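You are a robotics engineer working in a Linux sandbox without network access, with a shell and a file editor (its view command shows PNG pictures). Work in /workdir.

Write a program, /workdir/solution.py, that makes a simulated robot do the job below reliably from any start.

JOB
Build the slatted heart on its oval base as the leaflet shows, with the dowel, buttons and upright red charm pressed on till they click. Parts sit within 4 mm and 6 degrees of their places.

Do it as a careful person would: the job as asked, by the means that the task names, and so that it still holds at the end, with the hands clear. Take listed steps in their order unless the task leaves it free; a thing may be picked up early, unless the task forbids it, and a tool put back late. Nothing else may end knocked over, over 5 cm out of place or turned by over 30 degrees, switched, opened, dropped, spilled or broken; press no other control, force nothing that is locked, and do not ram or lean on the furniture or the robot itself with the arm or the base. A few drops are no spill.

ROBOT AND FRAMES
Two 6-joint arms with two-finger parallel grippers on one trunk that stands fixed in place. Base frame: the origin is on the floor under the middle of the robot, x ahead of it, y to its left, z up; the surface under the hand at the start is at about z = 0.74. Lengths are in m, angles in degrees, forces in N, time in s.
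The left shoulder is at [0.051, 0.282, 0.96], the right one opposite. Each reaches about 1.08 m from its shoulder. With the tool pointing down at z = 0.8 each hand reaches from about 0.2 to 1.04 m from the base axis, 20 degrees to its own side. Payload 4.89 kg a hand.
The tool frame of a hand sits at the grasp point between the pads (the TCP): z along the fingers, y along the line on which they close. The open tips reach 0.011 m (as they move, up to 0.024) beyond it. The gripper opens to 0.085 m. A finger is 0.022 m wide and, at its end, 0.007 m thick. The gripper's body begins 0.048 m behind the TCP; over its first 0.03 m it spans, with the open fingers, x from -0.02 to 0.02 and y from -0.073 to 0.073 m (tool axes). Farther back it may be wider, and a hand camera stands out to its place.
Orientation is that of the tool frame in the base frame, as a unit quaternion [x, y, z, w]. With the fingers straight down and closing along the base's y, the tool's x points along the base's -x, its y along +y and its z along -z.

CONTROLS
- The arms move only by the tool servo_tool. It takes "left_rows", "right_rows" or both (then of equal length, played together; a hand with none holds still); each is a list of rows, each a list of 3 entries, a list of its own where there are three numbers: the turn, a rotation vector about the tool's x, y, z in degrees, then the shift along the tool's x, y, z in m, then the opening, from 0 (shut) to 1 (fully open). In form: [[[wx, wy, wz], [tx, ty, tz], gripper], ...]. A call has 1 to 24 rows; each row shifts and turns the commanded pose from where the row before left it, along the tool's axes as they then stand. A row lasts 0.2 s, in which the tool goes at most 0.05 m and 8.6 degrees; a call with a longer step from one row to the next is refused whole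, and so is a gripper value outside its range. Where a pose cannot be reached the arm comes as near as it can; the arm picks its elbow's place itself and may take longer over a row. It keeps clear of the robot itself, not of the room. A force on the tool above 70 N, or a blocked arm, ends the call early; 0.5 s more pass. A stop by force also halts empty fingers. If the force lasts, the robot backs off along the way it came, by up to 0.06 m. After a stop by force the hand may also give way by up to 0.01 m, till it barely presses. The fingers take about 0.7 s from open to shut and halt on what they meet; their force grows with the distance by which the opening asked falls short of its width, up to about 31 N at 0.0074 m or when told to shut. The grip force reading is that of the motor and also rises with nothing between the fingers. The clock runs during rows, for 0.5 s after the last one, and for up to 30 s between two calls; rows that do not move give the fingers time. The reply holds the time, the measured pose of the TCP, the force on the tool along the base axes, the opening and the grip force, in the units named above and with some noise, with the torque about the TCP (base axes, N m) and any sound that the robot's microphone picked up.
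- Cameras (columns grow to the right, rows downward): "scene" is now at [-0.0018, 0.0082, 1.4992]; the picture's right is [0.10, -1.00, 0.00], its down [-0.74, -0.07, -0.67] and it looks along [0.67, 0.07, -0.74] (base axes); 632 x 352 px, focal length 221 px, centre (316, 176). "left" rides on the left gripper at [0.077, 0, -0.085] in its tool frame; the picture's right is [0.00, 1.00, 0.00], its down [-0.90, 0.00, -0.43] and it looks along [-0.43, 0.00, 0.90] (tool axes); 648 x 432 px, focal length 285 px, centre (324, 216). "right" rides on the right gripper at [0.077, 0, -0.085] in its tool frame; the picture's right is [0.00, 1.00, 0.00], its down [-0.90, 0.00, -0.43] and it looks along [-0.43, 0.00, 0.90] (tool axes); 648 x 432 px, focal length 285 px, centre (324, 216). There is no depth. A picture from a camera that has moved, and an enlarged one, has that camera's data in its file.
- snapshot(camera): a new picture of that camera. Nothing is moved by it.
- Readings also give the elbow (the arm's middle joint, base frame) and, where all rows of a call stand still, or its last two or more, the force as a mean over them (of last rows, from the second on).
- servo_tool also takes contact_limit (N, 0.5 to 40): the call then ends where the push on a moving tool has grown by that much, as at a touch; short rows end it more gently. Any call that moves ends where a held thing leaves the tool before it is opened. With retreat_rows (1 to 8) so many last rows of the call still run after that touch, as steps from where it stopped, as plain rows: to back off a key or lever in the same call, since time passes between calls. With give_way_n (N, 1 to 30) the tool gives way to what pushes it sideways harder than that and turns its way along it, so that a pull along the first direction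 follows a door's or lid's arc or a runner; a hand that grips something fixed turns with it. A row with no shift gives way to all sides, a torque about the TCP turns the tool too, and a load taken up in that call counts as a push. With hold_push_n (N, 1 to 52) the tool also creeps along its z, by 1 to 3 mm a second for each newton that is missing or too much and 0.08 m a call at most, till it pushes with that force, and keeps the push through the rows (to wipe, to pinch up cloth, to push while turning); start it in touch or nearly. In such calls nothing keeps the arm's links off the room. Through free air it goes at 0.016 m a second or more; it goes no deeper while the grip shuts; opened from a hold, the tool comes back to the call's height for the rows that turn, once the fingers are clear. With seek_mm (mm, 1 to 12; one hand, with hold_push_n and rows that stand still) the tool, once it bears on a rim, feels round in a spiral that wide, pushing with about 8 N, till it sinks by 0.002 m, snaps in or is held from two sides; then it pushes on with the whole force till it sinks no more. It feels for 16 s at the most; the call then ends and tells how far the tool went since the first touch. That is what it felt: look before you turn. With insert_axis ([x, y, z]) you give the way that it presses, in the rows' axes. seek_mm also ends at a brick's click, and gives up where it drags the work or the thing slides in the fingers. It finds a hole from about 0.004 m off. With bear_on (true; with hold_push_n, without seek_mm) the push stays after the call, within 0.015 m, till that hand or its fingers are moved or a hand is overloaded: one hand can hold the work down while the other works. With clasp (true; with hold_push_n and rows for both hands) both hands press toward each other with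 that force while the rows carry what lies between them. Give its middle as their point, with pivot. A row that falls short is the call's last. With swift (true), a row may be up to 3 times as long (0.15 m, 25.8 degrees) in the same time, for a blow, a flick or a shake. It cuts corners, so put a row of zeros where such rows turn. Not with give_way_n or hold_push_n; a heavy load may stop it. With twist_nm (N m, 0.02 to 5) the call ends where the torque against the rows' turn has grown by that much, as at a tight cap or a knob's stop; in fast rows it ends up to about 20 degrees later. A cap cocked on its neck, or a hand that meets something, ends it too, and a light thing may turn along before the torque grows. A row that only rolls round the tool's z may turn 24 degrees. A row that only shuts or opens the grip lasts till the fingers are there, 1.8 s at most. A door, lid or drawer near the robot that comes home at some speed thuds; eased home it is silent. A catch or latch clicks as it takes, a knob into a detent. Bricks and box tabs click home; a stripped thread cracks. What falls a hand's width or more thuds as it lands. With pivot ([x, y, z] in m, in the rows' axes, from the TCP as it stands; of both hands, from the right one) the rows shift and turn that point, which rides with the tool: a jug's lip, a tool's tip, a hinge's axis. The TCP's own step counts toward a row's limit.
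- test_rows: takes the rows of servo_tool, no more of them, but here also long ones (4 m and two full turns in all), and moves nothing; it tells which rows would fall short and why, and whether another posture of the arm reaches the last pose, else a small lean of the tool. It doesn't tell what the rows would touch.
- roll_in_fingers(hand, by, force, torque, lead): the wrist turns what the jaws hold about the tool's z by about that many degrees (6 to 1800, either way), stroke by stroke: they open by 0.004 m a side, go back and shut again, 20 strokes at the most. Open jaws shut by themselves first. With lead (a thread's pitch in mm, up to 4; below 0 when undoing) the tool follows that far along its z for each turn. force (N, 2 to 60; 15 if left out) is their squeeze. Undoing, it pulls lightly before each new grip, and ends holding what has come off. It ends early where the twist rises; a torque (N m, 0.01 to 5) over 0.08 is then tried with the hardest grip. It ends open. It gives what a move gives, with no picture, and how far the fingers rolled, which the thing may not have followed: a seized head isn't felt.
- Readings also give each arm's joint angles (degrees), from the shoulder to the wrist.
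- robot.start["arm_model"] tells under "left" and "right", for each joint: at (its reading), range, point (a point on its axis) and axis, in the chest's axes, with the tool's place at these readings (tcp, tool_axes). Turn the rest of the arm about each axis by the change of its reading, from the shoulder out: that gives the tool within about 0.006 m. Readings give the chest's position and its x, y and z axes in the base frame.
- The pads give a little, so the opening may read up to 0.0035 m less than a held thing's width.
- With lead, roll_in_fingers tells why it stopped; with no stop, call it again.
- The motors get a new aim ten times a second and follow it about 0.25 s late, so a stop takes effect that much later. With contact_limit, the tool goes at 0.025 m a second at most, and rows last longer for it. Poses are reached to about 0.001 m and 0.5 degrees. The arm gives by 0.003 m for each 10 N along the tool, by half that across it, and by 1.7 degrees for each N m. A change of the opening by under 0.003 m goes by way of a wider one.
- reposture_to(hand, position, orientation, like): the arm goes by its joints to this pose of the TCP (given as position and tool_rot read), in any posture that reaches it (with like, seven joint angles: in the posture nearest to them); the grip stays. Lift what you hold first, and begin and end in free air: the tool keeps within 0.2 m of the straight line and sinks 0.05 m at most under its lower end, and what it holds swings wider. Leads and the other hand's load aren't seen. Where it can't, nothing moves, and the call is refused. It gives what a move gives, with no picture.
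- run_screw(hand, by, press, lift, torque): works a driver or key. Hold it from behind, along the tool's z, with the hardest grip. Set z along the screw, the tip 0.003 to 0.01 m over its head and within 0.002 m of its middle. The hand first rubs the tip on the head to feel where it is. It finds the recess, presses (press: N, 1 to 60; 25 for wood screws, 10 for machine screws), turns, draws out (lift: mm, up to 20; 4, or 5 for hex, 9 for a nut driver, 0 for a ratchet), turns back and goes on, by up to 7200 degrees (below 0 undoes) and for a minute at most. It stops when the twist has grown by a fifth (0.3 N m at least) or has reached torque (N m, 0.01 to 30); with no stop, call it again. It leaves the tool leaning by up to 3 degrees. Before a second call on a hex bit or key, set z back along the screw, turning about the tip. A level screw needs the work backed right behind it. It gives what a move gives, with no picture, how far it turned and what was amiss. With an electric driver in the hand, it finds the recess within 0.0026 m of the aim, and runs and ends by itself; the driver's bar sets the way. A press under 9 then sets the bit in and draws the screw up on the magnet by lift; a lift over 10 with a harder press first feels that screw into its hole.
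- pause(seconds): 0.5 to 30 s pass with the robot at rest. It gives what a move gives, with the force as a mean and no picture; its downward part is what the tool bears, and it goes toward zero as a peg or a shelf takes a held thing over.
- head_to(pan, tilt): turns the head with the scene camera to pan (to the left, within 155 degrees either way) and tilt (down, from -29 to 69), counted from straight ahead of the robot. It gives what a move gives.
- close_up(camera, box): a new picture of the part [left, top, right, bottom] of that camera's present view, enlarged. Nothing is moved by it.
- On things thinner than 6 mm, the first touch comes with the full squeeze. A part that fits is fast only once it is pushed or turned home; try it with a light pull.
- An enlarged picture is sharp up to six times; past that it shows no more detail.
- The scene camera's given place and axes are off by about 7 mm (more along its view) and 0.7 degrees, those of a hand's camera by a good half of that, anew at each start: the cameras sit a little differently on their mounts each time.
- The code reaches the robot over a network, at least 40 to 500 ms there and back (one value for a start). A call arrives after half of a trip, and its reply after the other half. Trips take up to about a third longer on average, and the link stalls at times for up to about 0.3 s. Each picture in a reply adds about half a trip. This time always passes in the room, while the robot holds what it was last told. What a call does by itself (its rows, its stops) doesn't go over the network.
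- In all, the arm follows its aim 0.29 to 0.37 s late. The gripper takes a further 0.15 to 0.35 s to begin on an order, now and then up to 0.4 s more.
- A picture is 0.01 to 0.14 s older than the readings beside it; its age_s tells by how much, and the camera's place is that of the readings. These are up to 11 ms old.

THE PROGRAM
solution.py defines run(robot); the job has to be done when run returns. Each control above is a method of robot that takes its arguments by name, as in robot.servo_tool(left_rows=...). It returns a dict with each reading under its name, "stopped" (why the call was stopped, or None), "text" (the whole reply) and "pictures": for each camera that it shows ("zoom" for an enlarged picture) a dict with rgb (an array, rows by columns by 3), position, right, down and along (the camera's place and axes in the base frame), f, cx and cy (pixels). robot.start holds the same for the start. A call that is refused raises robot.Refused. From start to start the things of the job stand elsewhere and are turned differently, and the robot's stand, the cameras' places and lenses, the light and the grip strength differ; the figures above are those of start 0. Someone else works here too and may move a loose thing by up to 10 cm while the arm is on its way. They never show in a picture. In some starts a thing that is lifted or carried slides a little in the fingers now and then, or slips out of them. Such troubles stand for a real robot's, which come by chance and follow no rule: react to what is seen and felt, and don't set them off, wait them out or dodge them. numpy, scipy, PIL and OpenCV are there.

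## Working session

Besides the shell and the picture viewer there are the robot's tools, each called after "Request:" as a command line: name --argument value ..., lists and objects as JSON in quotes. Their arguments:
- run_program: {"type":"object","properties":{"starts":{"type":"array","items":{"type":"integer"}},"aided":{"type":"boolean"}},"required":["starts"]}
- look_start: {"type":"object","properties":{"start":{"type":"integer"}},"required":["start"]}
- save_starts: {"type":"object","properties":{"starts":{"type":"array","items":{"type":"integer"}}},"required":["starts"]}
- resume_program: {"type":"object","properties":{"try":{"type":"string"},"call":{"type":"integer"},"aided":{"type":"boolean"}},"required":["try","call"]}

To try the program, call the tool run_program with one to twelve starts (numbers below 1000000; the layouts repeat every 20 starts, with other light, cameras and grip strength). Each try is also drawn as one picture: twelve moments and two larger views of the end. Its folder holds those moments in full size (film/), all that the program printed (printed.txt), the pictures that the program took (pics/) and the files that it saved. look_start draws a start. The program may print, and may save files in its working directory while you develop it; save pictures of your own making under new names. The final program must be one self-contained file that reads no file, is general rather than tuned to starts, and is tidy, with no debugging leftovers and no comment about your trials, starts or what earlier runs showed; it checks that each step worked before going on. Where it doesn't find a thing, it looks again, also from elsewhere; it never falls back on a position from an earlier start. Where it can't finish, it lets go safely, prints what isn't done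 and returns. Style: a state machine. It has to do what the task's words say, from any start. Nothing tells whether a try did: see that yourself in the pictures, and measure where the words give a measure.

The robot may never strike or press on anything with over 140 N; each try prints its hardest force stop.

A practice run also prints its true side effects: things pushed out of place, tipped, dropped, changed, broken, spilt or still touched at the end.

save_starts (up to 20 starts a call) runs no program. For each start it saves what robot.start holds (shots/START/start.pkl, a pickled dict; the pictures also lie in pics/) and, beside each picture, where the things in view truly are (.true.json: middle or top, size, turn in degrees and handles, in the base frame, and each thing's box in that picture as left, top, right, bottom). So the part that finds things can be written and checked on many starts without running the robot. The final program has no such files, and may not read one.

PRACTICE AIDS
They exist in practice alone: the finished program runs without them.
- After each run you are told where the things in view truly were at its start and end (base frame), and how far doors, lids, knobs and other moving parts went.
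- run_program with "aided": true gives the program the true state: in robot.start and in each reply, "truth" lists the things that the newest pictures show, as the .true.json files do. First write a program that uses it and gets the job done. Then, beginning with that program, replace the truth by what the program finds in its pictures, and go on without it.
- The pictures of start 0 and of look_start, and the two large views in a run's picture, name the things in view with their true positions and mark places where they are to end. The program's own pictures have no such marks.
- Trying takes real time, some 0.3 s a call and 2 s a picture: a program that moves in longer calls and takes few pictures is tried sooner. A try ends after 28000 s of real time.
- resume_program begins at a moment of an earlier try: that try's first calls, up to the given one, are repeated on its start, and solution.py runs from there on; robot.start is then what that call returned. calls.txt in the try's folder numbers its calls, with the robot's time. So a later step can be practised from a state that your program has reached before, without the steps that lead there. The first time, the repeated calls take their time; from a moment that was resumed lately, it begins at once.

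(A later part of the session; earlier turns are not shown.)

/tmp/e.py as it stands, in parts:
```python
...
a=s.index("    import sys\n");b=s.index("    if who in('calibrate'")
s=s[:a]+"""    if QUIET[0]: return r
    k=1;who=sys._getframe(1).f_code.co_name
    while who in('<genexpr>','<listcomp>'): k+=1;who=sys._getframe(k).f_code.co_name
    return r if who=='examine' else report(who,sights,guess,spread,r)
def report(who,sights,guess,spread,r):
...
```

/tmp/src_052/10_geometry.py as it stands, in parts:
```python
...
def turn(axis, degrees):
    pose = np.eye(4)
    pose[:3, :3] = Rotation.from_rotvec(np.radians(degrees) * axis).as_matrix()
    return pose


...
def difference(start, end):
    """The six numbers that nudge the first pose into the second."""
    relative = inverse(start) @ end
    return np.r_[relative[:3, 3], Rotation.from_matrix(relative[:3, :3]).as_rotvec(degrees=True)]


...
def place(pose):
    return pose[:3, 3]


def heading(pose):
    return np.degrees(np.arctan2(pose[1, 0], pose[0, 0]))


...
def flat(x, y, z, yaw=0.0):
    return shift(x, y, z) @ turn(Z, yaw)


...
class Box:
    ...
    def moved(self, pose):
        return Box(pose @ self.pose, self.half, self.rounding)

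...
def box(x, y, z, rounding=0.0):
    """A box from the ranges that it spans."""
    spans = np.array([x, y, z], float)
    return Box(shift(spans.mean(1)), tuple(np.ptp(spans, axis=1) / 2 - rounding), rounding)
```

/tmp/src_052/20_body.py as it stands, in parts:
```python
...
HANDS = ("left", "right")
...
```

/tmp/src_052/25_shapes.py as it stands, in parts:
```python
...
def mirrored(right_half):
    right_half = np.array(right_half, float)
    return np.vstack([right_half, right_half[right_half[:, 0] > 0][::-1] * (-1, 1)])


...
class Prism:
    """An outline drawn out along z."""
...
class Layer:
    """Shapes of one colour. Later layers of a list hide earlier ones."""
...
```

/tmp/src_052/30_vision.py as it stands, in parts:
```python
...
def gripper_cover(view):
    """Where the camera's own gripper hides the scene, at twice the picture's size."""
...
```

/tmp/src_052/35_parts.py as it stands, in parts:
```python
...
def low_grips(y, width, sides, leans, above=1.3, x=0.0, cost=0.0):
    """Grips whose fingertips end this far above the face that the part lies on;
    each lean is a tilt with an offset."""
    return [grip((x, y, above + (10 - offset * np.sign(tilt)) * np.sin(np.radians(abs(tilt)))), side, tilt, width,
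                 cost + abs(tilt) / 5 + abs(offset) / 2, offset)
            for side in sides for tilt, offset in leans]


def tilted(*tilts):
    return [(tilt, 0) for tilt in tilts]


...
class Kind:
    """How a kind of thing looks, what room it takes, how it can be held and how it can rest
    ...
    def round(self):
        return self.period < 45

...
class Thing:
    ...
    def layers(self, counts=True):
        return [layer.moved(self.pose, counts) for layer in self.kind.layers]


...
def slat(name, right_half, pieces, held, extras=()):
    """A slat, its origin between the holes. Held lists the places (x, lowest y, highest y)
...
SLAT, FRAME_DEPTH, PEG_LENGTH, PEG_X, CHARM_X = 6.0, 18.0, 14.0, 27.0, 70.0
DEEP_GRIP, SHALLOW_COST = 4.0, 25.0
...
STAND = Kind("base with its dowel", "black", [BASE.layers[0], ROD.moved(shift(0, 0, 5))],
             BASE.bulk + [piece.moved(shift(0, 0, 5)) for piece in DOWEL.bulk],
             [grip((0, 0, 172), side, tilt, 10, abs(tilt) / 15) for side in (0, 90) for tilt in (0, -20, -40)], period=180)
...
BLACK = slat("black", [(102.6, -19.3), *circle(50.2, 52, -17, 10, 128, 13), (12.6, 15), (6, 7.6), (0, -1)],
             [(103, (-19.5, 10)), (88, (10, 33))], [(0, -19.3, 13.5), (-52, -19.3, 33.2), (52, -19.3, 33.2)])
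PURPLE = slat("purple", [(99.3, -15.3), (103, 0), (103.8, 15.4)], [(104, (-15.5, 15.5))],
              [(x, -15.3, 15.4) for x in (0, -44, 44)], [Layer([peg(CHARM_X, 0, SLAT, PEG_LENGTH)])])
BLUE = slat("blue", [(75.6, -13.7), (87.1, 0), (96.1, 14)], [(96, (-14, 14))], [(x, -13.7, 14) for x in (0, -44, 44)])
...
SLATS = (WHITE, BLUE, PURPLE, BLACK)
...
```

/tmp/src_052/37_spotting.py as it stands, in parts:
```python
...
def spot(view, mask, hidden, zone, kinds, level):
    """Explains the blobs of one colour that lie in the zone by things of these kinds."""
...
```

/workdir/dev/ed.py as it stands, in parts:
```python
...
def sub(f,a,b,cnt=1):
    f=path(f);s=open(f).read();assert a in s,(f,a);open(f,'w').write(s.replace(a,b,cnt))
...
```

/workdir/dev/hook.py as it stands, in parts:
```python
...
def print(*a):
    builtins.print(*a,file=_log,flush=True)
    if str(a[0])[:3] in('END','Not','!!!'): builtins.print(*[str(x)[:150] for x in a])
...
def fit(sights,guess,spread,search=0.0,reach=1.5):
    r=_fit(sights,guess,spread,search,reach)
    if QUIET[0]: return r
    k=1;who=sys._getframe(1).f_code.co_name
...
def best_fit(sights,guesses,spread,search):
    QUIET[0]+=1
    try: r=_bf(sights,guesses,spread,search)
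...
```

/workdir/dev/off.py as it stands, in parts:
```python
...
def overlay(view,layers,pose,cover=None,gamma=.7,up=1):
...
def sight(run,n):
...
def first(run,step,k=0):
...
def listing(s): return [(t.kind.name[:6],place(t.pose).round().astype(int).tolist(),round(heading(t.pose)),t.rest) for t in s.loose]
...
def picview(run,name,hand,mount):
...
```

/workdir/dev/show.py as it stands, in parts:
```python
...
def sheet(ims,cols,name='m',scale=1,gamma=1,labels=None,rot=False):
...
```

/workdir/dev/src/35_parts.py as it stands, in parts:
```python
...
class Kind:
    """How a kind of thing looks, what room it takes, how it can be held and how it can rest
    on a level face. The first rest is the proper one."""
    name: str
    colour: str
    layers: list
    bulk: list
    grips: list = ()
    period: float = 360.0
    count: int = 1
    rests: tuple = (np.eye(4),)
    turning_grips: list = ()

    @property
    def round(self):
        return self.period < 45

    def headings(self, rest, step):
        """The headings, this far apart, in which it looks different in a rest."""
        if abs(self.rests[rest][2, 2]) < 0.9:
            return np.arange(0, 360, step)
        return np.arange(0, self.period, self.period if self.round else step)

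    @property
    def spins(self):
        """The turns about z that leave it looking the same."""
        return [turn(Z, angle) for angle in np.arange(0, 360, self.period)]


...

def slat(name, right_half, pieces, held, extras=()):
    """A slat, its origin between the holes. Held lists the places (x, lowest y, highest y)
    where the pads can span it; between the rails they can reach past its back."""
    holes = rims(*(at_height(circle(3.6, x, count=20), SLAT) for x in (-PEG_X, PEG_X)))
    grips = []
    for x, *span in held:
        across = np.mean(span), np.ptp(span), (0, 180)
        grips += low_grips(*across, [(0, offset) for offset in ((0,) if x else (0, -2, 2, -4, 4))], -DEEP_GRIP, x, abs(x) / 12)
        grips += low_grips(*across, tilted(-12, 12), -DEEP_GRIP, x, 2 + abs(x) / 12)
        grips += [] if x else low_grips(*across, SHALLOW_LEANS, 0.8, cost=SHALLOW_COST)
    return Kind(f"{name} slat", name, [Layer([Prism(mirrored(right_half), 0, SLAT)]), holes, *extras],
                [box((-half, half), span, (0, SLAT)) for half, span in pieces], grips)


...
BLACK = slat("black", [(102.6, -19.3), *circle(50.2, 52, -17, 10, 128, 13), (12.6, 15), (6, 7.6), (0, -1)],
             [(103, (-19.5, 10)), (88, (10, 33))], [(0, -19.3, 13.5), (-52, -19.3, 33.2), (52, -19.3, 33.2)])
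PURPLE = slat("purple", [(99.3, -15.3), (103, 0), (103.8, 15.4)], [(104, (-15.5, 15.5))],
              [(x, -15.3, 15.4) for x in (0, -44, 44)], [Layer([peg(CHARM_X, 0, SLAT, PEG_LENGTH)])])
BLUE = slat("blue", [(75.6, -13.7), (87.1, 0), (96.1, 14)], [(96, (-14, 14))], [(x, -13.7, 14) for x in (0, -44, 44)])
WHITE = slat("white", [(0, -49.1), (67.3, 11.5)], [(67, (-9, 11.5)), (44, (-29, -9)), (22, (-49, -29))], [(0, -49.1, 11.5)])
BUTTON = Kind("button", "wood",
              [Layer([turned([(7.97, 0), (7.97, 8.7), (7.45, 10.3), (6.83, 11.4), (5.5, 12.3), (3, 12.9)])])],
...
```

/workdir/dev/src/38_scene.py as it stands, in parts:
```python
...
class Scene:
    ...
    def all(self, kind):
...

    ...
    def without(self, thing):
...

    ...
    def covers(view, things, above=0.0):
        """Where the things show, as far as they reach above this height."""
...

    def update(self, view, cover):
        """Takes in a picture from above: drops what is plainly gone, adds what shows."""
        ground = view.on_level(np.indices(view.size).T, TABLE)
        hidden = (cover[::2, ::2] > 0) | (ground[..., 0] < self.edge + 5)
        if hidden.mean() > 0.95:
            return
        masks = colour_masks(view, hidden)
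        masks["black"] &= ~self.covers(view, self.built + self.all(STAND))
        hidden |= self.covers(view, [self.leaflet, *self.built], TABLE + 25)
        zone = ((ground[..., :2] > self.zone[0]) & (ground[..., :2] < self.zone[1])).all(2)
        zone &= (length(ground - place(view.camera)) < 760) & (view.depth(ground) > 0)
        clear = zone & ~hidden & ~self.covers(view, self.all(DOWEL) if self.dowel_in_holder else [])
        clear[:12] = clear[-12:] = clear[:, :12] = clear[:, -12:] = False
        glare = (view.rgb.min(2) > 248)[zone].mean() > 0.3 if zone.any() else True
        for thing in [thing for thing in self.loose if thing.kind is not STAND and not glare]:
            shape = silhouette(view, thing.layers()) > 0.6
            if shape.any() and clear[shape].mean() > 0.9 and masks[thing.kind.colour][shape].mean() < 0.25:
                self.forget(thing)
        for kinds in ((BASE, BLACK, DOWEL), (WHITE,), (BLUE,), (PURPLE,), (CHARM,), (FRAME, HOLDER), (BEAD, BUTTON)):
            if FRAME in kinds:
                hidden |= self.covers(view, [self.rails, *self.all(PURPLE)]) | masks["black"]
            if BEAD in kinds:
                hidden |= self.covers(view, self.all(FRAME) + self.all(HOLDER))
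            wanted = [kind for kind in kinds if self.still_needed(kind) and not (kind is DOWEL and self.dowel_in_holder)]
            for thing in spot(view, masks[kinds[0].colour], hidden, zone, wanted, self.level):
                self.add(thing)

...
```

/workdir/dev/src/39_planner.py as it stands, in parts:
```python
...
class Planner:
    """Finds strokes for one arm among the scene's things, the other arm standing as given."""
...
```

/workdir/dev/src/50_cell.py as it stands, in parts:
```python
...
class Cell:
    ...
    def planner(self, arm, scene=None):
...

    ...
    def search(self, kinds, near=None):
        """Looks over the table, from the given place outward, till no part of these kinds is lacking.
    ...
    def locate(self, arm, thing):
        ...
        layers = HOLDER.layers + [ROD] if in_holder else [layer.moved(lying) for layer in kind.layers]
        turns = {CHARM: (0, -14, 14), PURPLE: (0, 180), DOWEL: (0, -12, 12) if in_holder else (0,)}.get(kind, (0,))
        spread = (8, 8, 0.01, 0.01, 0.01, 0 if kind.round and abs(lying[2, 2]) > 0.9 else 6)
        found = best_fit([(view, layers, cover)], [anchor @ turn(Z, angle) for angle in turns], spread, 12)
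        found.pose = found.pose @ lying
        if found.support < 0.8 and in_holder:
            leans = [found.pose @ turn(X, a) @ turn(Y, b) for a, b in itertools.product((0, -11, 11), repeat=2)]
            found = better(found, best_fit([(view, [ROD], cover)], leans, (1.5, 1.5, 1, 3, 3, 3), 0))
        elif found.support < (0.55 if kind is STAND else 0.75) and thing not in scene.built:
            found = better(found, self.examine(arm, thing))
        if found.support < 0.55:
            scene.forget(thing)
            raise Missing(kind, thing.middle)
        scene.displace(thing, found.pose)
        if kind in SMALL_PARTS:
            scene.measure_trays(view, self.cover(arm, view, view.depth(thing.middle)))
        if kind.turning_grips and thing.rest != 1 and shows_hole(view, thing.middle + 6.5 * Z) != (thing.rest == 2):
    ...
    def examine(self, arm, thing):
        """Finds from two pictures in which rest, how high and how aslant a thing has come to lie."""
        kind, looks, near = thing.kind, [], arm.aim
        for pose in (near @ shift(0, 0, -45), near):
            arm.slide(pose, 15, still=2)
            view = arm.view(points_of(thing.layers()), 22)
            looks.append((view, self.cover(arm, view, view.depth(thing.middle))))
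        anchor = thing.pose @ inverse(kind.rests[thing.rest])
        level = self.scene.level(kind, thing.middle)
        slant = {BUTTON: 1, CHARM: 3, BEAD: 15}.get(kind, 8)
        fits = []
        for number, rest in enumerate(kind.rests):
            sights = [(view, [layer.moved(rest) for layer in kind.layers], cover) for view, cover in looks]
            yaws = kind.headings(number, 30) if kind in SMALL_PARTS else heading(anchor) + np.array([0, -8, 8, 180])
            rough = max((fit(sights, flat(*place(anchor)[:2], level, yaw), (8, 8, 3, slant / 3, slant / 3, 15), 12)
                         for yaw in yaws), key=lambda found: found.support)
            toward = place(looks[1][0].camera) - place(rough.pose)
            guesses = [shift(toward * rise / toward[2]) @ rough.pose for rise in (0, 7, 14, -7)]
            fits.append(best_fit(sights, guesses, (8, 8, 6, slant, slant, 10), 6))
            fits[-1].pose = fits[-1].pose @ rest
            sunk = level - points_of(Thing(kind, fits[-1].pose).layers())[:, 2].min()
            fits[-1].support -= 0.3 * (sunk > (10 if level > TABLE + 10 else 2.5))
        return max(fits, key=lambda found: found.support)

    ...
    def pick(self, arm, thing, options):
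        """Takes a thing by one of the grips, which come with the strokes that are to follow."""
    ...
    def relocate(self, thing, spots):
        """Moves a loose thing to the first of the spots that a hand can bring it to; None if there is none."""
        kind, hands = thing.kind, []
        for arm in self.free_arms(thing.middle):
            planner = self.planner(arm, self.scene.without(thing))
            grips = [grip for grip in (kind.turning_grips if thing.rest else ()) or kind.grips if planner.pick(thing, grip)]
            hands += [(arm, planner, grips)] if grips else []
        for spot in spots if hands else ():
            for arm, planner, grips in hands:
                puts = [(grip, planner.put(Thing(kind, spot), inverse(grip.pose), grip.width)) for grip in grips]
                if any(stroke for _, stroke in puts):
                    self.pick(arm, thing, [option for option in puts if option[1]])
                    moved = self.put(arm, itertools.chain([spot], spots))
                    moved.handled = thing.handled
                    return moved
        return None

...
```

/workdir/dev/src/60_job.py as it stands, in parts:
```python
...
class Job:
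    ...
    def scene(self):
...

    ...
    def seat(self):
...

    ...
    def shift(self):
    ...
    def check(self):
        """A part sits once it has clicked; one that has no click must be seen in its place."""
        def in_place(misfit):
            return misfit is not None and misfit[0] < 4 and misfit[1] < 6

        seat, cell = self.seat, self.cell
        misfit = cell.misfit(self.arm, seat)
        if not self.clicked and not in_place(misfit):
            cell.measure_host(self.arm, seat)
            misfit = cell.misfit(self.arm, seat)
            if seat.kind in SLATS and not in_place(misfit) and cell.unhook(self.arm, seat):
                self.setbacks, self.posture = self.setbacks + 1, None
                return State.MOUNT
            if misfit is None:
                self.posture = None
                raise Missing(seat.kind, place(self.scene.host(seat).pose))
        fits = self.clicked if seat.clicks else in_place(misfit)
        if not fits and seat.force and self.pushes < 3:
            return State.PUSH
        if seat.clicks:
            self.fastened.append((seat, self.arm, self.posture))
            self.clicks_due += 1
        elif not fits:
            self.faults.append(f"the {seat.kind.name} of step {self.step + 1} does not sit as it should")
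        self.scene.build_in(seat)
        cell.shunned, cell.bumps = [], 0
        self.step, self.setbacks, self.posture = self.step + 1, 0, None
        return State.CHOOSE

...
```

```bash
cd /workdir; cat > /tmp/t1.py <<'E'
exec(open('/workdir/dev/off.py').read())
run='054_74'
s,d=first(run,6,-1);print(listing(s)); 
mount=d['arms']['left']['mount']
vs=[picview(run,n,'left',mount) for n in('377_zoom','379_zoom')]
v0,L,cover,dd=sight(run,50)
print(np.abs(v0.camera-vs[1].camera).max(), v0.gap)
sights=[(v,BLUE.layers,gripper_cover(v)) for v in vs]
print(dd['pose'], place(vs[0].camera),place(vs[1].camera))
t=time.time()
res=[]
p0=dd['pose'];a=flat(*place(p0),heading(p0))
toward=place(vs[1].camera)-place(p0)
for rise in(0,7,14,21):
  for ly in(-10,-5,0,5,10):
    for lx in (0,):
      g=shift(toward*rise/toward[2])@a@turn(Y,ly)@turn(X,lx)
      r=fit(sights,g,(8,8,6,8,8,10),0,reach=4)
      res.append(r);print(rise,ly,lx,round(r.support,2),place(r.pose),difference(a,r.pose)[3:])
print(time.time()-t)
b=max(res,key=lambda r:r.support)
sheet([overlay(v,BLUE.layers,p,gripper_cover(v)) for p in (p0,b.pose) for v in vs],2,scale=1)
E
python3 /tmp/t1.py
```

```text
[('button', [545, -328, 745], 0, 0), ('charm', [514, -501, 740], 60, 0), ('button', [350, -266, 740], 0, 0), ('button', [406, -230, 745], 0, 0), ('button', [427, -389, 745], 0, 0), ('button', [450, -253, 745], 0, 0), ('dowel ', [649, -391, 745], 0, 0), ('purple', [553, 306, 753], -96, 0), ('black ', [417, 326, 753], -96, 0), ('button', [395, 41, 740], 0, 0), ('button', [407, -109, 740], 0, 0), ('button', [594, -123, 740], 0, 0), ('blue s', [437, 230, 747], -142, 0)]
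1.362522481420683 85.5
[[ -0.79   0.62  -0.01 436.51]
 [ -0.61  -0.79   0.07 229.72]
 [  0.03   0.06   1.   747.16]
 [  0.     0.     0.     1.  ]] [ 393.04  227.43 1026.2 ] [393.94 229.63 980.9 ]
0 -10 0 0.89 [437.2  228.52 745.71] [ 3.08 -2.13  0.05]
0 -5 0 0.89 [437.2  228.51 745.71] [ 3.09 -2.1   0.05]
0 0 0 0.89 [437.61 228.16 745.99] [ 9.4  -2.01  0.17]
0 5 0 0.89 [437.6  228.16 745.99] [ 9.4  -1.99  0.17]
0 10 0 0.89 [437.6  228.16 746.  ] [ 9.42 -1.96  0.17]
7 -10 0 0.89 [437.21 228.52 745.74] [ 3.1  -2.15  0.05]
7 -5 0 0.89 [437.63 228.19 746.06] [ 9.41 -2.08  0.16]
7 0 0 0.89 [437.63 228.2  746.12] [ 9.46 -2.02  0.17]
7 5 0 0.89 [437.62 228.19 746.12] [ 9.48 -1.96  0.17]
7 10 0 0.89 [437.6  228.17 746.11] [ 9.45 -1.9   0.17]
14 -10 0 0.89 [437.3  228.56 746.18] [ 3.98 -2.08  0.07]
14 -5 0 0.89 [437.22 228.53 745.86] [ 3.24 -2.07  0.05]
14 0 0 0.89 [437.62 228.2  746.17] [ 9.41 -1.98  0.17]
14 5 0 0.89 [437.62 228.2  746.19] [ 9.43 -1.95  0.17]
14 10 0 0.89 [437.61 228.21 746.24] [ 9.44 -1.88  0.17]
21 -10 0 0.89 [437.67 228.26 746.26] [ 9.38 -2.18  0.15]
21 -5 0 0.89 [437.67 228.27 746.31] [ 9.41 -2.15  0.16]
21 0 0 0.86 [440.99 231.5  745.98] [ 3.27 -1.51  0.1 ]
21 5 0 0.89 [437.71 228.31 746.37] [ 9.42 -2.13  0.16]
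21 10 0 0.89 [437.63 228.23 746.3 ] [ 9.41 -1.94  0.17]
1.208266019821167
```

View /workdir/pics/m.png

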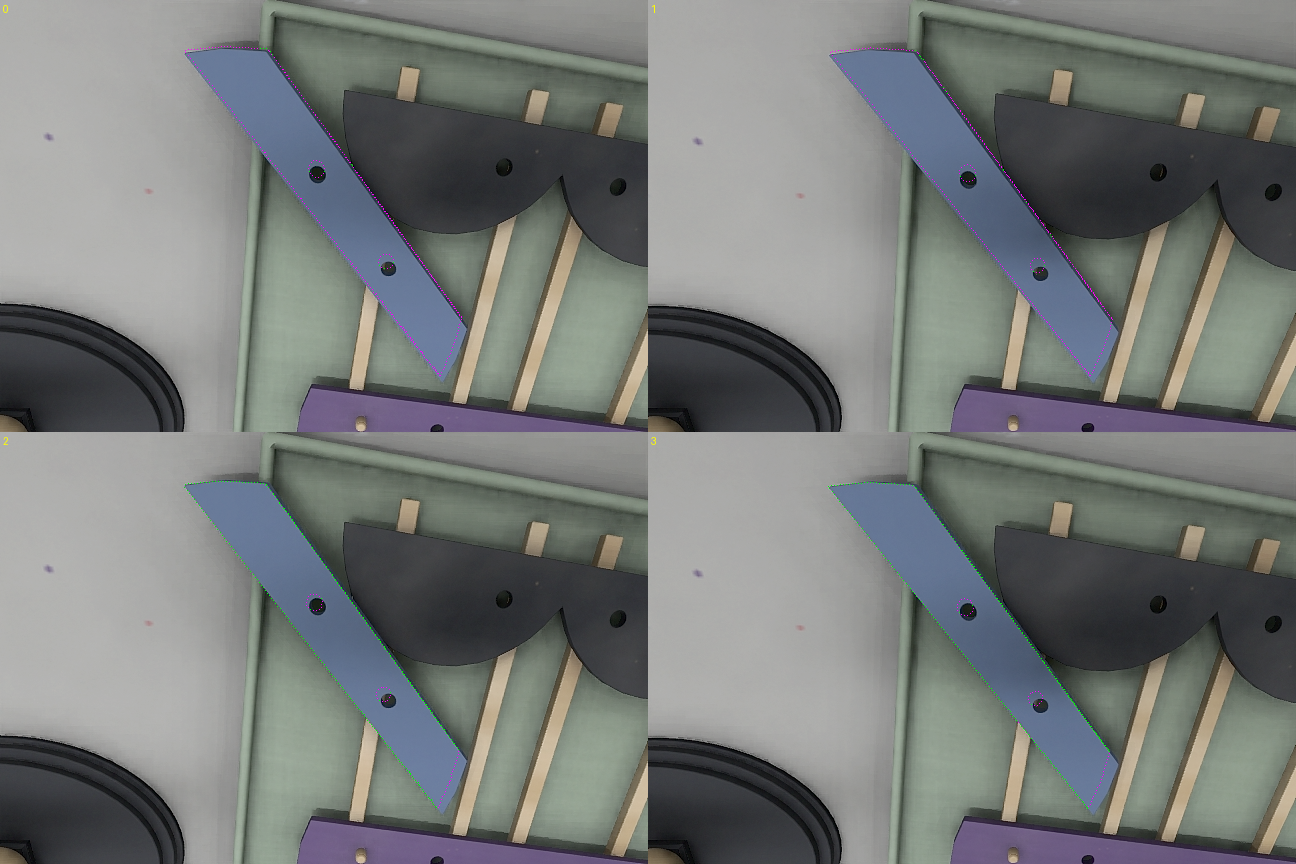

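```bash
cd /workdir; cat > /tmp/t1.py <<'E'
exec(open('/workdir/dev/off.py').read())
run='054_74'
s,d=first(run,6,-1)
mount=d['arms']['left']['mount']
vs=[picview(run,n,'left',mount) for n in('377_zoom','379_zoom')]
v0,L,cover,dd=sight(run,50)
sights=[(v,BLUE.layers,gripper_cover(v)) for v in vs]
t=time.time()
res=[]
p0=dd['pose'];a=flat(*place(p0),heading(p0))
toward=place(vs[1].camera)-place(p0)
for rise in(0,10,20):
  for ly in(0,):
    for lx in (-40,-25,-12,0,12,25,40):
      g=shift(toward*rise/toward[2])@a@turn(Y,ly)@turn(X,lx)
      r=fit(sights,g,(8,8,6,8,8,10),6,reach=5)
      res.append(r);print(rise,ly,lx,round(r.support,2),place(r.pose),difference(a,r.pose)[3:])
print(time.time()-t)
b=max(res,key=lambda r:r.support)
sheet([overlay(v,BLUE.layers,p,gripper_cover(v)) for p in (b.pose,) for v in vs],2,scale=1)
E
python3 /tmp/t1.py
```

```text
0 0 -40 0.86 [437.95 232.72 761.78] [-28.58  -1.52  -0.33]
0 0 -25 0.91 [437.57 231.79 757.8 ] [-26.15  -1.74  -0.37]
0 0 -12 0.91 [437.57 231.78 757.77] [-26.1   -1.71  -0.36]
0 0 0 0.89 [437.61 228.17 746.01] [ 9.41 -2.03  0.17]
0 0 12 0.89 [437.66 228.19 746.07] [ 9.64 -2.12  0.16]
0 0 25 0.8 [440.63 230.56 755.78] [36.94 -1.32  0.52]
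0 0 40 0.8 [440.56 230.53 756.05] [37.17 -1.41  0.54]
10 0 -40 0.87 [437.98 232.84 762.4 ] [-28.93  -1.46  -0.31]
10 0 -25 0.87 [437.97 232.82 762.27] [-28.84  -1.48  -0.31]
10 0 -12 0.86 [437.96 232.78 762.13] [-28.73  -1.47  -0.31]
10 0 0 0.89 [437.65 228.22 746.17] [ 9.46 -2.09  0.16]
10 0 12 0.89 [437.65 228.2  746.15] [ 9.64 -2.07  0.17]
10 0 25 0.8 [440.54 230.54 756.18] [37.2  -1.4   0.54]
10 0 40 0.8 [440.52 230.54 756.33] [37.35 -1.44  0.55]
20 0 -40 0.87 [438.01 232.92 762.72] [-29.12  -1.48  -0.32]
20 0 -25 0.86 [437.99 232.86 762.52] [-28.98  -1.45  -0.3 ]
20 0 -12 0.82 [436.13 231.9  765.68] [-30.64  -1.34  -0.28]
20 0 0 0.89 [437.71 228.29 746.3 ] [ 9.39 -2.17  0.16]
20 0 12 0.83 [438.44 229.49 749.17] [ 9.36 -4.85 -0.09]
20 0 25 0.81 [438.68 229.33 758.51] [38.66 -1.17  0.5 ]
20 0 40 0.81 [438.67 229.33 758.63] [38.77 -1.17  0.5 ]
3.6114511489868164
```

View /workdir/pics/m.png

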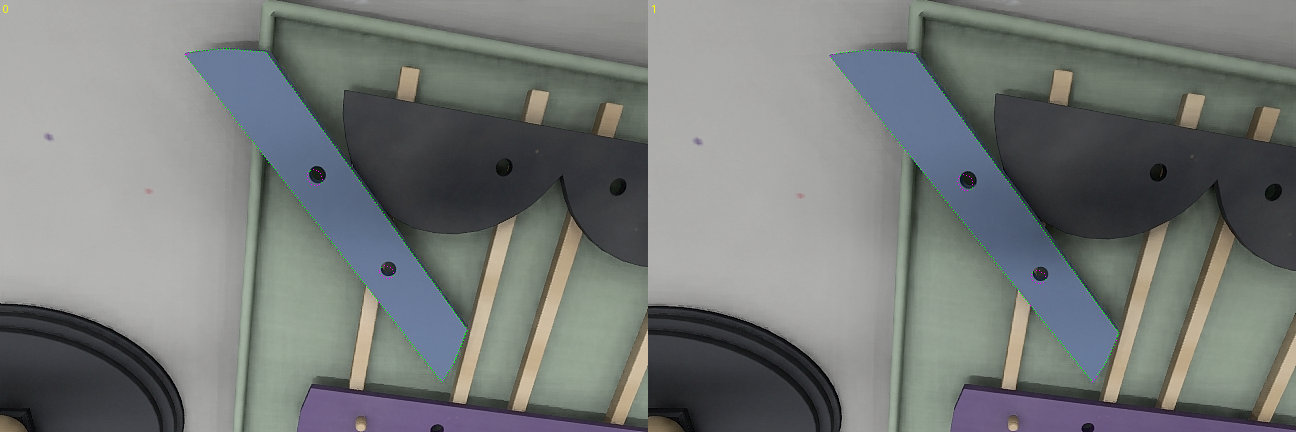

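```bash
cd /workdir; python3 - <<'E'
import glob,re
for f in sorted(glob.glob('runs/0[345]*_start*/log.txt')):
    L=open(f).read().split('\n');step=None;st=None
    end=[l for l in L if l.startswith('END')]
    for i,l in enumerate(L):
        if l.startswith('== '): st,step=l.split()[1],l.split()[3]
        if ('left the tool' in l or 'slipped' in l or 'leaves' in l or 'no longer' in l) and l.startswith('   #'):
            p=re.search(r'p \[(.*?)\]',l).group(1).split()
            print(f.split('/')[1],st,step,[round(float(x)) for x in p],'thud' in l,end[0][4:12] if end else '-')
E
ls runs | sed 's/_start.*//' | uniq -c | tail -22 | awk '{printf "%s:%s ",$2,$1}'
```

```text
041_start4 recover 5 [373, 391, 1073] True step 5 c
041_start6 mount 8 [654, 151, 838] False step 18 
042_start0 mount 8 [534, 204, 809] False step 14 
043_start1 fetch 6 [517, 338, 790] False step 16 
043_start17 fetch 6 [437, 168, 792] False step 18 
043_start19 give_up 6 [614, -58, 1088] False step 6 c
053_start69 mount 4 [756, -23, 893] False step 18 
054_start61 mount 6 [313, 9, 1007] False step 11 
054_start74 mount 6 [500, 358, 835] False step 6 c
054_start74 mount 6 [423, 213, 899] False step 6 c
040:1 041:8 042:12 043:12 044:1 045:1 046:1 047:1 048:1 049:1 050:1 051:1 052:1 053:12 054:6 
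```

```bash
cd /workdir; grep -n "AIM_OFFSETS\|seat.kind not in SLATS" dev/src/50_cell.py; ls runs | tail -2
```

```text
5:AIM_OFFSETS = ((0, 0), (0, 0), (1.6, 0), (-1.6, 0), (0, 1.6), (0, -1.6))
411:        for attempt, (along, across) in enumerate(AIM_OFFSETS):
456:        if not advance(max(seat.travel - 8, last), 1) and left() > seat.travel - 4 and seat.kind not in SLATS:
054_start72
054_start74
```

```bash
cd /workdir; cat dev/src/25_shapes.py | sed -n 1,91p
```

```text
# ------------------------------------------------ shapes, as a camera sees them

def circle(radius, x=0.0, y=0.0, start=0.0, end=360.0, count=32):
    angles = np.radians(np.linspace(start, end, count, endpoint=end - start != 360))
    return np.c_[x + radius * np.cos(angles), y + radius * np.sin(angles)]


def rectangle(x, y):
    return np.array([(x[0], y[0]), (x[1], y[0]), (x[1], y[1]), (x[0], y[1])], float)


def mirrored(right_half):
    right_half = np.array(right_half, float)
    return np.vstack([right_half, right_half[right_half[:, 0] > 0][::-1] * (-1, 1)])


def at_height(outline, z):
    return np.c_[outline, np.full(len(outline), float(z))]


def sides_of(ring):
    return np.stack([ring, np.roll(ring, -1, 0)], 1)


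class Prism:
    """An outline drawn out along z."""

    def __init__(self, outline, bottom, top):
        self.faces = np.array([at_height(outline, bottom), at_height(outline, top)])
        low, high = map(sides_of, self.faces)
        self.walls = np.concatenate([low, high[:, ::-1]], 1)
        self.edges = np.vstack([low, high, np.stack(self.faces, 1)])
        self.points = np.vstack(self.faces)

    def draw(self, canvas, project, value):
        """Paints the shape and returns the edges that may lie on its outline."""
        for face in project(self.faces):
            cv2.fillPoly(canvas, [face], value, shift=3)
        for wall in project(self.walls):
            cv2.fillConvexPoly(canvas, wall, value, shift=3)
        return self.edges


class Lump:
    """The convex hull of some points."""

    def __init__(self, points):
        self.points = np.array(points, float)

    def draw(self, canvas, project, value):
        pixels = project(self.points)
        hull = cv2.convexHull(pixels, returnPoints=False)[:, 0]
        cv2.fillConvexPoly(canvas, pixels[hull], value, shift=3)
        return sides_of(self.points[hull])


class Wire:
    """Edges that always show."""

    def __init__(self, edges):
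        self.edges = np.array(edges, float)
        self.points = self.edges.reshape(-1, 3)

    def draw(self, canvas, project, value):
        return self.edges


def turned(profile, x=0.0, y=0.0, count=40):
    """A convex shape of revolution from its (radius, height) profile."""
    return Lump(np.vstack([at_height(circle(radius, x, y, count=count), z) for radius, z in profile]))


def block(x, y, z):
    return Lump(list(itertools.product(x, y, z)))


@dataclass
class Layer:
    """Shapes of one colour. Later layers of a list hide earlier ones."""
    shapes: list
    pose: np.ndarray = field(default_factory=lambda: np.eye(4))
    counts: bool = True

    def moved(self, pose, counts=True):
        return Layer(self.shapes, pose @ self.pose, self.counts and counts)


def points_of(layers):
    return np.vstack([apply(layer.pose, shape.points) for layer in layers for shape in layer.shapes])
```

```bash
cd /workdir; cat > /tmp/t1.py <<'E'
exec(open('/workdir/dev/off.py').read())
run='054_74'
s,d=first(run,6,-1)
mount=d['arms']['left']['mount']
vs=[picview(run,n,'left',mount) for n in('377_zoom','379_zoom')]
v0,L,cover,dd=sight(run,50)
top=[Layer([Prism(mirrored([(75.6, -13.7), (87.1, 0), (96.1, 14)]), SLAT-.05, SLAT)]),BLUE.layers[1]]
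sights=[(v,top,gripper_cover(v)) for v in vs]
t=time.time()
res=[]
p0=dd['pose'];a=flat(*place(p0),heading(p0))
toward=place(vs[1].camera)-place(p0)
for rise in(0,10,20):
  for ly in(0,):
    for lx in (-25,0,25):
      g=shift(toward*rise/toward[2])@a@turn(Y,ly)@turn(X,lx)
      r=fit(sights,g,(8,8,6,8,8,10),6,reach=5)
      res.append(r);print(rise,ly,lx,round(r.support,2),place(r.pose),difference(a,r.pose)[3:])
print(time.time()-t)
b=max(res,key=lambda r:r.support)
sheet([overlay(v,top,p,gripper_cover(v)) for p in (b.pose,) for v in vs],2,scale=1)
E
python3 /tmp/t1.py
```

```text
0 0 -25 0.99 [437.32 231.65 756.07] [-11.17  -2.01  -0.2 ]
0 0 0 0.99 [437.32 231.64 756.03] [-11.09  -1.98  -0.19]
0 0 25 0.86 [440.   230.09 760.53] [25.82 -0.06  0.16]
10 0 -25 0.93 [437.37 232.42 759.53] [-13.55  -1.31  -0.06]
10 0 0 0.93 [437.36 232.37 759.34] [-13.38  -1.26  -0.05]
10 0 25 0.86 [440.02 230.11 760.63] [25.93 -0.15  0.17]
20 0 -25 0.93 [437.38 232.47 759.71] [-13.67  -1.34  -0.08]
20 0 0 0.93 [437.37 232.41 759.5 ] [-13.49  -1.28  -0.06]
20 0 25 0.85 [440.   230.1  760.74] [25.96 -0.15  0.17]
1.187209129333496
```

```bash
cd /workdir; cat >> /tmp/t1.py <<'E'
th=s.all(BLUE)[0];th.pose=b.pose
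for hand in HANDS:
    pl=Planner(s.without(th),hand)
    ok=[(place(g.pose)[0].round(),g.cost) for g in BLUE.grips if pl.pick(th,g)]
    print(hand,ok)
    for x in range(-64,65,8):
        gs=low_grips(0.15,27.7,(0,180),tilted(0,-12,12),-DEEP_GRIP,x)
        print(x,[int(bool(pl.pick(th,g))) for g in gs],end='; ')
    print()
E
python3 /tmp/t1.py | tail -4
```

```text
left [(np.float64(0.0), 25.0), (np.float64(1.0), 28.6), (np.float64(-1.0), 28.6), (np.float64(-2.0), 31.6), (np.float64(2.0), 31.6), (np.float64(-0.0), 25.0), (np.float64(-1.0), 28.6), (np.float64(1.0), 28.6), (np.float64(2.0), 31.6), (np.float64(-2.0), 31.6)]
-64 [1, 1, 1, 1, 1, 1]; -56 [0, 0, 0, 0, 0, 0]; -48 [0, 0, 0, 0, 0, 0]; -40 [0, 0, 0, 0, 0, 0]; -32 [0, 0, 0, 0, 0, 0]; -24 [0, 0, 0, 0, 0, 0]; -16 [0, 0, 0, 0, 0, 0]; -8 [0, 0, 0, 0, 0, 0]; 0 [0, 0, 0, 0, 0, 0]; 8 [0, 0, 0, 0, 0, 0]; 16 [0, 0, 0, 0, 0, 0]; 24 [0, 0, 0, 0, 0, 0]; 32 [0, 0, 0, 0, 0, 0]; 40 [0, 0, 0, 0, 0, 0]; 48 [0, 0, 0, 0, 0, 0]; 56 [0, 0, 0, 0, 0, 0]; 64 [1, 1, 1, 1, 1, 1]; 
right [(np.float64(2.0), 31.6), (np.float64(2.0), 31.6)]
-64 [0, 0, 0, 0, 0, 0]; -56 [0, 0, 0, 0, 0, 0]; -48 [0, 0, 0, 0, 0, 0]; -40 [0, 0, 0, 0, 0, 0]; -32 [0, 0, 0, 0, 0, 0]; -24 [0, 0, 0, 0, 0, 0]; -16 [0, 0, 0, 0, 0, 0]; -8 [0, 0, 0, 0, 0, 0]; 0 [0, 0, 0, 0, 0, 0]; 8 [0, 0, 0, 0, 0, 0]; 16 [0, 0, 0, 0, 0, 0]; 24 [0, 0, 0, 0, 0, 0]; 32 [0, 0, 0, 0, 0, 0]; 40 [0, 0, 0, 0, 0, 0]; 48 [0, 0, 0, 0, 0, 0]; 56 [0, 0, 0, 0, 0, 0]; 64 [1, 1, 0, 0, 0, 1]; 
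```

```bash
cd /workdir; cat > /tmp/e2.py <<'E'
exec(open('/workdir/dev/ed.py').read())
sub('60','''            if misfit is None:
                self.posture = None
''','''            if misfit is None or seat.kind in SLATS and not in_place(misfit) and self.pushes > 1:
                self.posture = None
''')
sub('35','''    on a level face. The first rest is the proper one."""''','''    on a level face. The first rest is the proper one. Spare grips serve only to lay it elsewhere;
    the face is what shows reliably when it lies aslant."""''')
sub('35','''    turning_grips: list = ()

''','''    turning_grips: list = ()
    spare_grips: list = ()
    face: list = ()

''')
sub('35','''def slat(name, right_half, pieces, held, extras=()):
    """A slat, its origin between the holes. Held lists the places (x, lowest y, highest y)
    where the pads can span it; between the rails they can reach past its back."""
''','''def slat(name, right_half, pieces, held, spare, extras=()):
    """A slat, its origin between the holes. Held lists the places (x, lowest y, highest y)
    where the pads can span it; between the rails they can reach past its back. Spare lists
    more values of x at which it is as wide as at the last of those places."""
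''')
sub('35','''    return Kind(f"{name} slat", name, [Layer([Prism(mirrored(right_half), 0, SLAT)]), holes, *extras],
                [box((-half, half), span, (0, SLAT)) for half, span in pieces], grips)
''','''    spare_grips = [grip for x in spare for side in (-1, 1) for above, cost in ((-DEEP_GRIP, 15), (0.8, SHALLOW_COST + 15))
                   for grip in low_grips(*across, tilted(0, -12, 12), above, side * x, cost + x / 4)]
    whole, face = ([Layer([Prism(mirrored(right_half), bottom, SLAT)]), holes, *extras] for bottom in (0, SLAT - 0.1))
    return Kind(f"{name} slat", name, whole, [box((-half, half), span, (0, SLAT)) for half, span in pieces],
                grips, spare_grips=spare_grips, face=face)
''')
sub('35','''(52, -19.3, 33.2)])''','''(52, -19.3, 33.2)], (44, 52, 60))''')
sub('35','''[(x, -15.3, 15.4) for x in (0, -44, 44)], [Layer''','''[(x, -15.3, 15.4) for x in (0, -44, 44)], (15, 30, 44, 58, 72, 86), [Layer''')
sub('35','''[(x, -13.7, 14) for x in (0, -44, 44)])''','''
            [(x, -13.7, 14) for x in (0, -44, 44)], (15, 30, 44, 55, 66))''')
sub('35','''[(96, (-14, 14))], 
''','''[(96, (-14, 14))],
''')
sub('35','''(22, (-49, -29))], [(0, -49.1, 11.5)])''','''(22, (-49, -29))],
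             [(0, -49.1, 11.5)], (7,))''')
sub('50','''        elif found.support < (0.55 if kind is STAND else 0.75) and thing not in scene.built:''',
'''        elif found.support < (0.55 if kind is STAND else 0.88 if kind in SLATS else 0.75) and thing not in scene.built:''')
sub('50','''[layer.moved(rest) for layer in kind.layers], cover) for view, cover in looks]''','''[layer.moved(rest) for layer in kind.face or kind.layers], cover) for view, cover in looks]''')
sub('50','''            guesses = [shift(toward * rise / toward[2]) @ rough.pose for rise in (0, 7, 14, -7)]
''','''            guesses = [shift(toward * rise / toward[2]) @ rough.pose @ lean for rise in (0, 7, 14, -7) for lean in leans]
''')
sub('50','''        fits = []
        for number, rest in enumerate(kind.rests):
''','''        leans = [np.eye(4)] + [turn(axis, angle) for axis in (X, Y) for angle in (-20, 20) if kind in SLATS]
        fits = []
        for number, rest in enumerate(kind.rests):
''')
sub('50','''            grips = [grip for grip in (kind.turning_grips if thing.rest else ()) or kind.grips if planner.pick(thing, grip)]
''','''            grips = (kind.turning_grips if thing.rest else ()) or (*kind.grips, *kind.spare_grips)
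            grips = [grip for grip in grips if planner.pick(thing, grip)]
''')
sub('38','''        masks["black"] &= ~self.covers(view, self.built + self.all(STAND))
''','''        on_stand = self.covers(view, self.built + self.all(STAND))
        masks["black"] &= ~on_stand
''')
sub('38','''spot(view, masks[kinds[0].colour], hidden, zone, wanted, self.level):''','''spot(view, masks[kinds[0].colour], hidden | on_stand & (BLACK in kinds), zone, wanted, self.level):''')
E
python3 /tmp/e2.py; grep -h "locate s" runs/05[23]_*/log.txt | awk '$NF ~ /^753/ || $(NF-1) ~ /^753/ {print substr($4,2,4)}' | sort | uniq -c; cat dev/ed.py
```

```text
      1 0.75
      1 0.79
      3 0.80
      2 0.82
      1 0.83
      2 0.84
      3 0.89
      2 0.90
      2 0.91
      4 0.92
      2 0.94
      1 0.95
      1 0.96
      4 0.97
      4 0.98
      5 0.99
      9 1.00
import glob
def path(f): return glob.glob(f'/workdir/dev/src/{f}*.py')[0] if not f.endswith('.py') else f
def sub(f,a,b,cnt=1):
    f=path(f);s=open(f).read();assert a in s,(f,a);open(f,'w').write(s.replace(a,b,cnt))
def method(f,name,new):
    """replace a def (method or function) by new text"""
    import re
    f=path(f);s=open(f).read()
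    m=re.search(r'^( *)(?:@\w+\n *)?def '+name+r'\(',s,re.M);assert m,name
    ind=len(m.group(1));lines=s[m.start():].split('\n');k=1
    if lines[0].strip().startswith('@'): k=2
    while k<len(lines) and (not lines[k].strip() or len(lines[k])-len(lines[k].lstrip())>ind): k+=1
    while not lines[k-1].strip(): k-=1
    rest=lines[k:]
    if not new:
        while rest and not rest[0].strip(): rest=rest[1:]
    open(f,'w').write(s[:m.start()]+(new.rstrip('\n')+'\n' if new else '')+'\n'.join(rest))
```

```bash
cd /workdir; cat > /tmp/t2.py <<'E'
exec(open('/workdir/dev/off.py').read())
import re
for f in sorted(glob.glob('runs/05[234]_*/log.txt')):
    run=f.split('/')[1].replace('_start','_');step=0
    for l in open(f):
        if l.startswith('== '): step=int(l.split()[3])
        m=re.match(r'  fit(\d+) #\d+ locate s([\d.]+)',l)
        if m and 5<=step<=8 and l.strip().rstrip(']').split()[-1].startswith('753'):
            try: v,L,cover,d=sight(run,int(m.group(1)))
            except FileNotFoundError: continue
            k=[k for k in SLATS if len(L[0].shapes[0].points)==len(k.layers[0].shapes[0].points) and np.allclose(L[0].shapes[0].points,k.layers[0].shapes[0].points)]
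            if not k: continue
            k=k[0]
            r=best_fit([(v,k.face,cover)],[d['guess']@turn(Z,a) for a in((0,180) if k is PURPLE else (0,))],d['spread'],12)
            if float(m.group(2))<.97 or r.support<.95: print(run,m.group(1),k.name[:5],m.group(2),round(r.support,2),difference(d['pose'],r.pose)[[0,1,5]])
E
python3 /tmp/t2.py
```

```text
053_60 33 white 0.82 0.98 [ 0.73 -0.1   0.03]
053_60 48 black 0.79 0.8 [-0.22 -0.03  0.  ]
053_61 39 white 0.90 0.97 [-0.11 -0.    0.01]
053_61 44 blue  0.94 1.0 [-0.06 -0.01  0.  ]
053_61 49 purpl 0.95 0.99 [-0.56  0.02  0.01]
053_61 55 black 0.83 0.83 [-0.   -0.01  0.01]
053_65 54 black 0.89 0.86 [-0.16 -0.03  0.  ]
053_66 40 white 0.92 0.82 [-0.63 -0.08 -0.01]
053_66 46 blue  0.92 0.35 [-6.26  2.13 -1.99]
053_66 57 black 0.80 0.8 [-0.1  -0.01  0.  ]
053_68 35 white 0.84 0.94 [ 0.59 -0.09  0.02]
053_68 51 black 0.80 0.8 [-0.14 -0.02  0.  ]
053_69 45 white 0.80 0.95 [-0.36 -0.05 -0.01]
053_69 62 black 0.82 0.81 [-0.03 -0.02  0.  ]
053_71 32 white 0.92 0.94 [-0.41 -0.06 -0.01]
053_71 47 black 0.92 0.77 [-1.08 -0.06  0.01]
053_72 42 blue  0.96 0.99 [-0.11  0.   -0.01]
053_72 53 black 0.90 0.87 [-0.05 -0.03  0.01]
053_73 31 white 0.89 0.79 [-0.94 -0.07 -0.02]
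053_73 48 black 0.84 0.83 [-0.05 -0.01  0.  ]
053_74 60 black 0.91 0.86 [ 0.18 -0.01 -0.02]
053_76 41 white 0.94 0.93 [-0.04  0.   -0.  ]
053_76 63 black 0.91 0.87 [ 0.27 -0.05  0.01]
053_79 37 white 0.89 0.87 [-0.21 -0.03 -0.01]
053_79 58 black 0.75 0.82 [ 0.09 -0.04 -0.03]
054_60 37 white 0.84 0.98 [ 0.73 -0.1   0.02]
054_60 64 black 0.92 0.85 [-0.92 -0.03  0.01]
054_61 38 white 0.93 0.99 [-0.09 -0.   -0.01]
054_61 44 blue  0.94 1.0 [-0.09  0.01  0.01]
054_61 68 black 0.82 0.82 [-0.03 -0.01  0.  ]
054_66 42 white 0.90 0.91 [-0.58 -0.09 -0.03]
054_66 47 blue  0.90 0.31 [-6.15  0.43 -2.84]
054_66 66 black 0.81 0.8 [-0.12 -0.01  0.  ]
054_69 44 white 0.81 0.94 [-0.28 -0.04 -0.01]
054_69 70 black 0.91 0.86 [-0.89 -0.01  0.01]
054_72 32 white 0.96 1.0 [-0.09  0.   -0.  ]
054_72 58 black 0.90 0.87 [-0.04 -0.03  0.02]
054_74 43 blue  0.57 0.68 [0.04 0.02 0.01]
054_74 45 blue  0.77 0.73 [ 0.07 -0.28  0.29]
054_74 46 blue  0.78 0.79 [ 3.12 -0.02  0.01]
054_74 47 blue  0.50 0.64 [0.06 0.02 0.  ]
054_74 49 blue  0.58 0.73 [ 1.92  0.01 -0.  ]
```

```bash
cd /workdir; cat > /tmp/t3.py <<'E'
exec(open('/workdir/dev/off.py').read())
ims=[]
for run,n,k in(('053_66',46,BLUE),('053_60',48,BLACK)):
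    v,L,cover,d=sight(run,n);print(difference(d['guess'],d['pose']))
    r=fit([(v,k.face,cover)],d['pose'],d['spread']);print(r.support)
    ims+=[overlay(v,L,d['pose'],cover),overlay(v,k.face,r.pose,cover)]
sheet(ims,2,scale=1)
E
python3 /tmp/t3.py
```

```text
[ 5.58 -1.34  0.    0.    0.    2.85]
0.9136960600375235
[-0.64  1.14  0.    0.    0.    1.08]
0.7980364656381487
```

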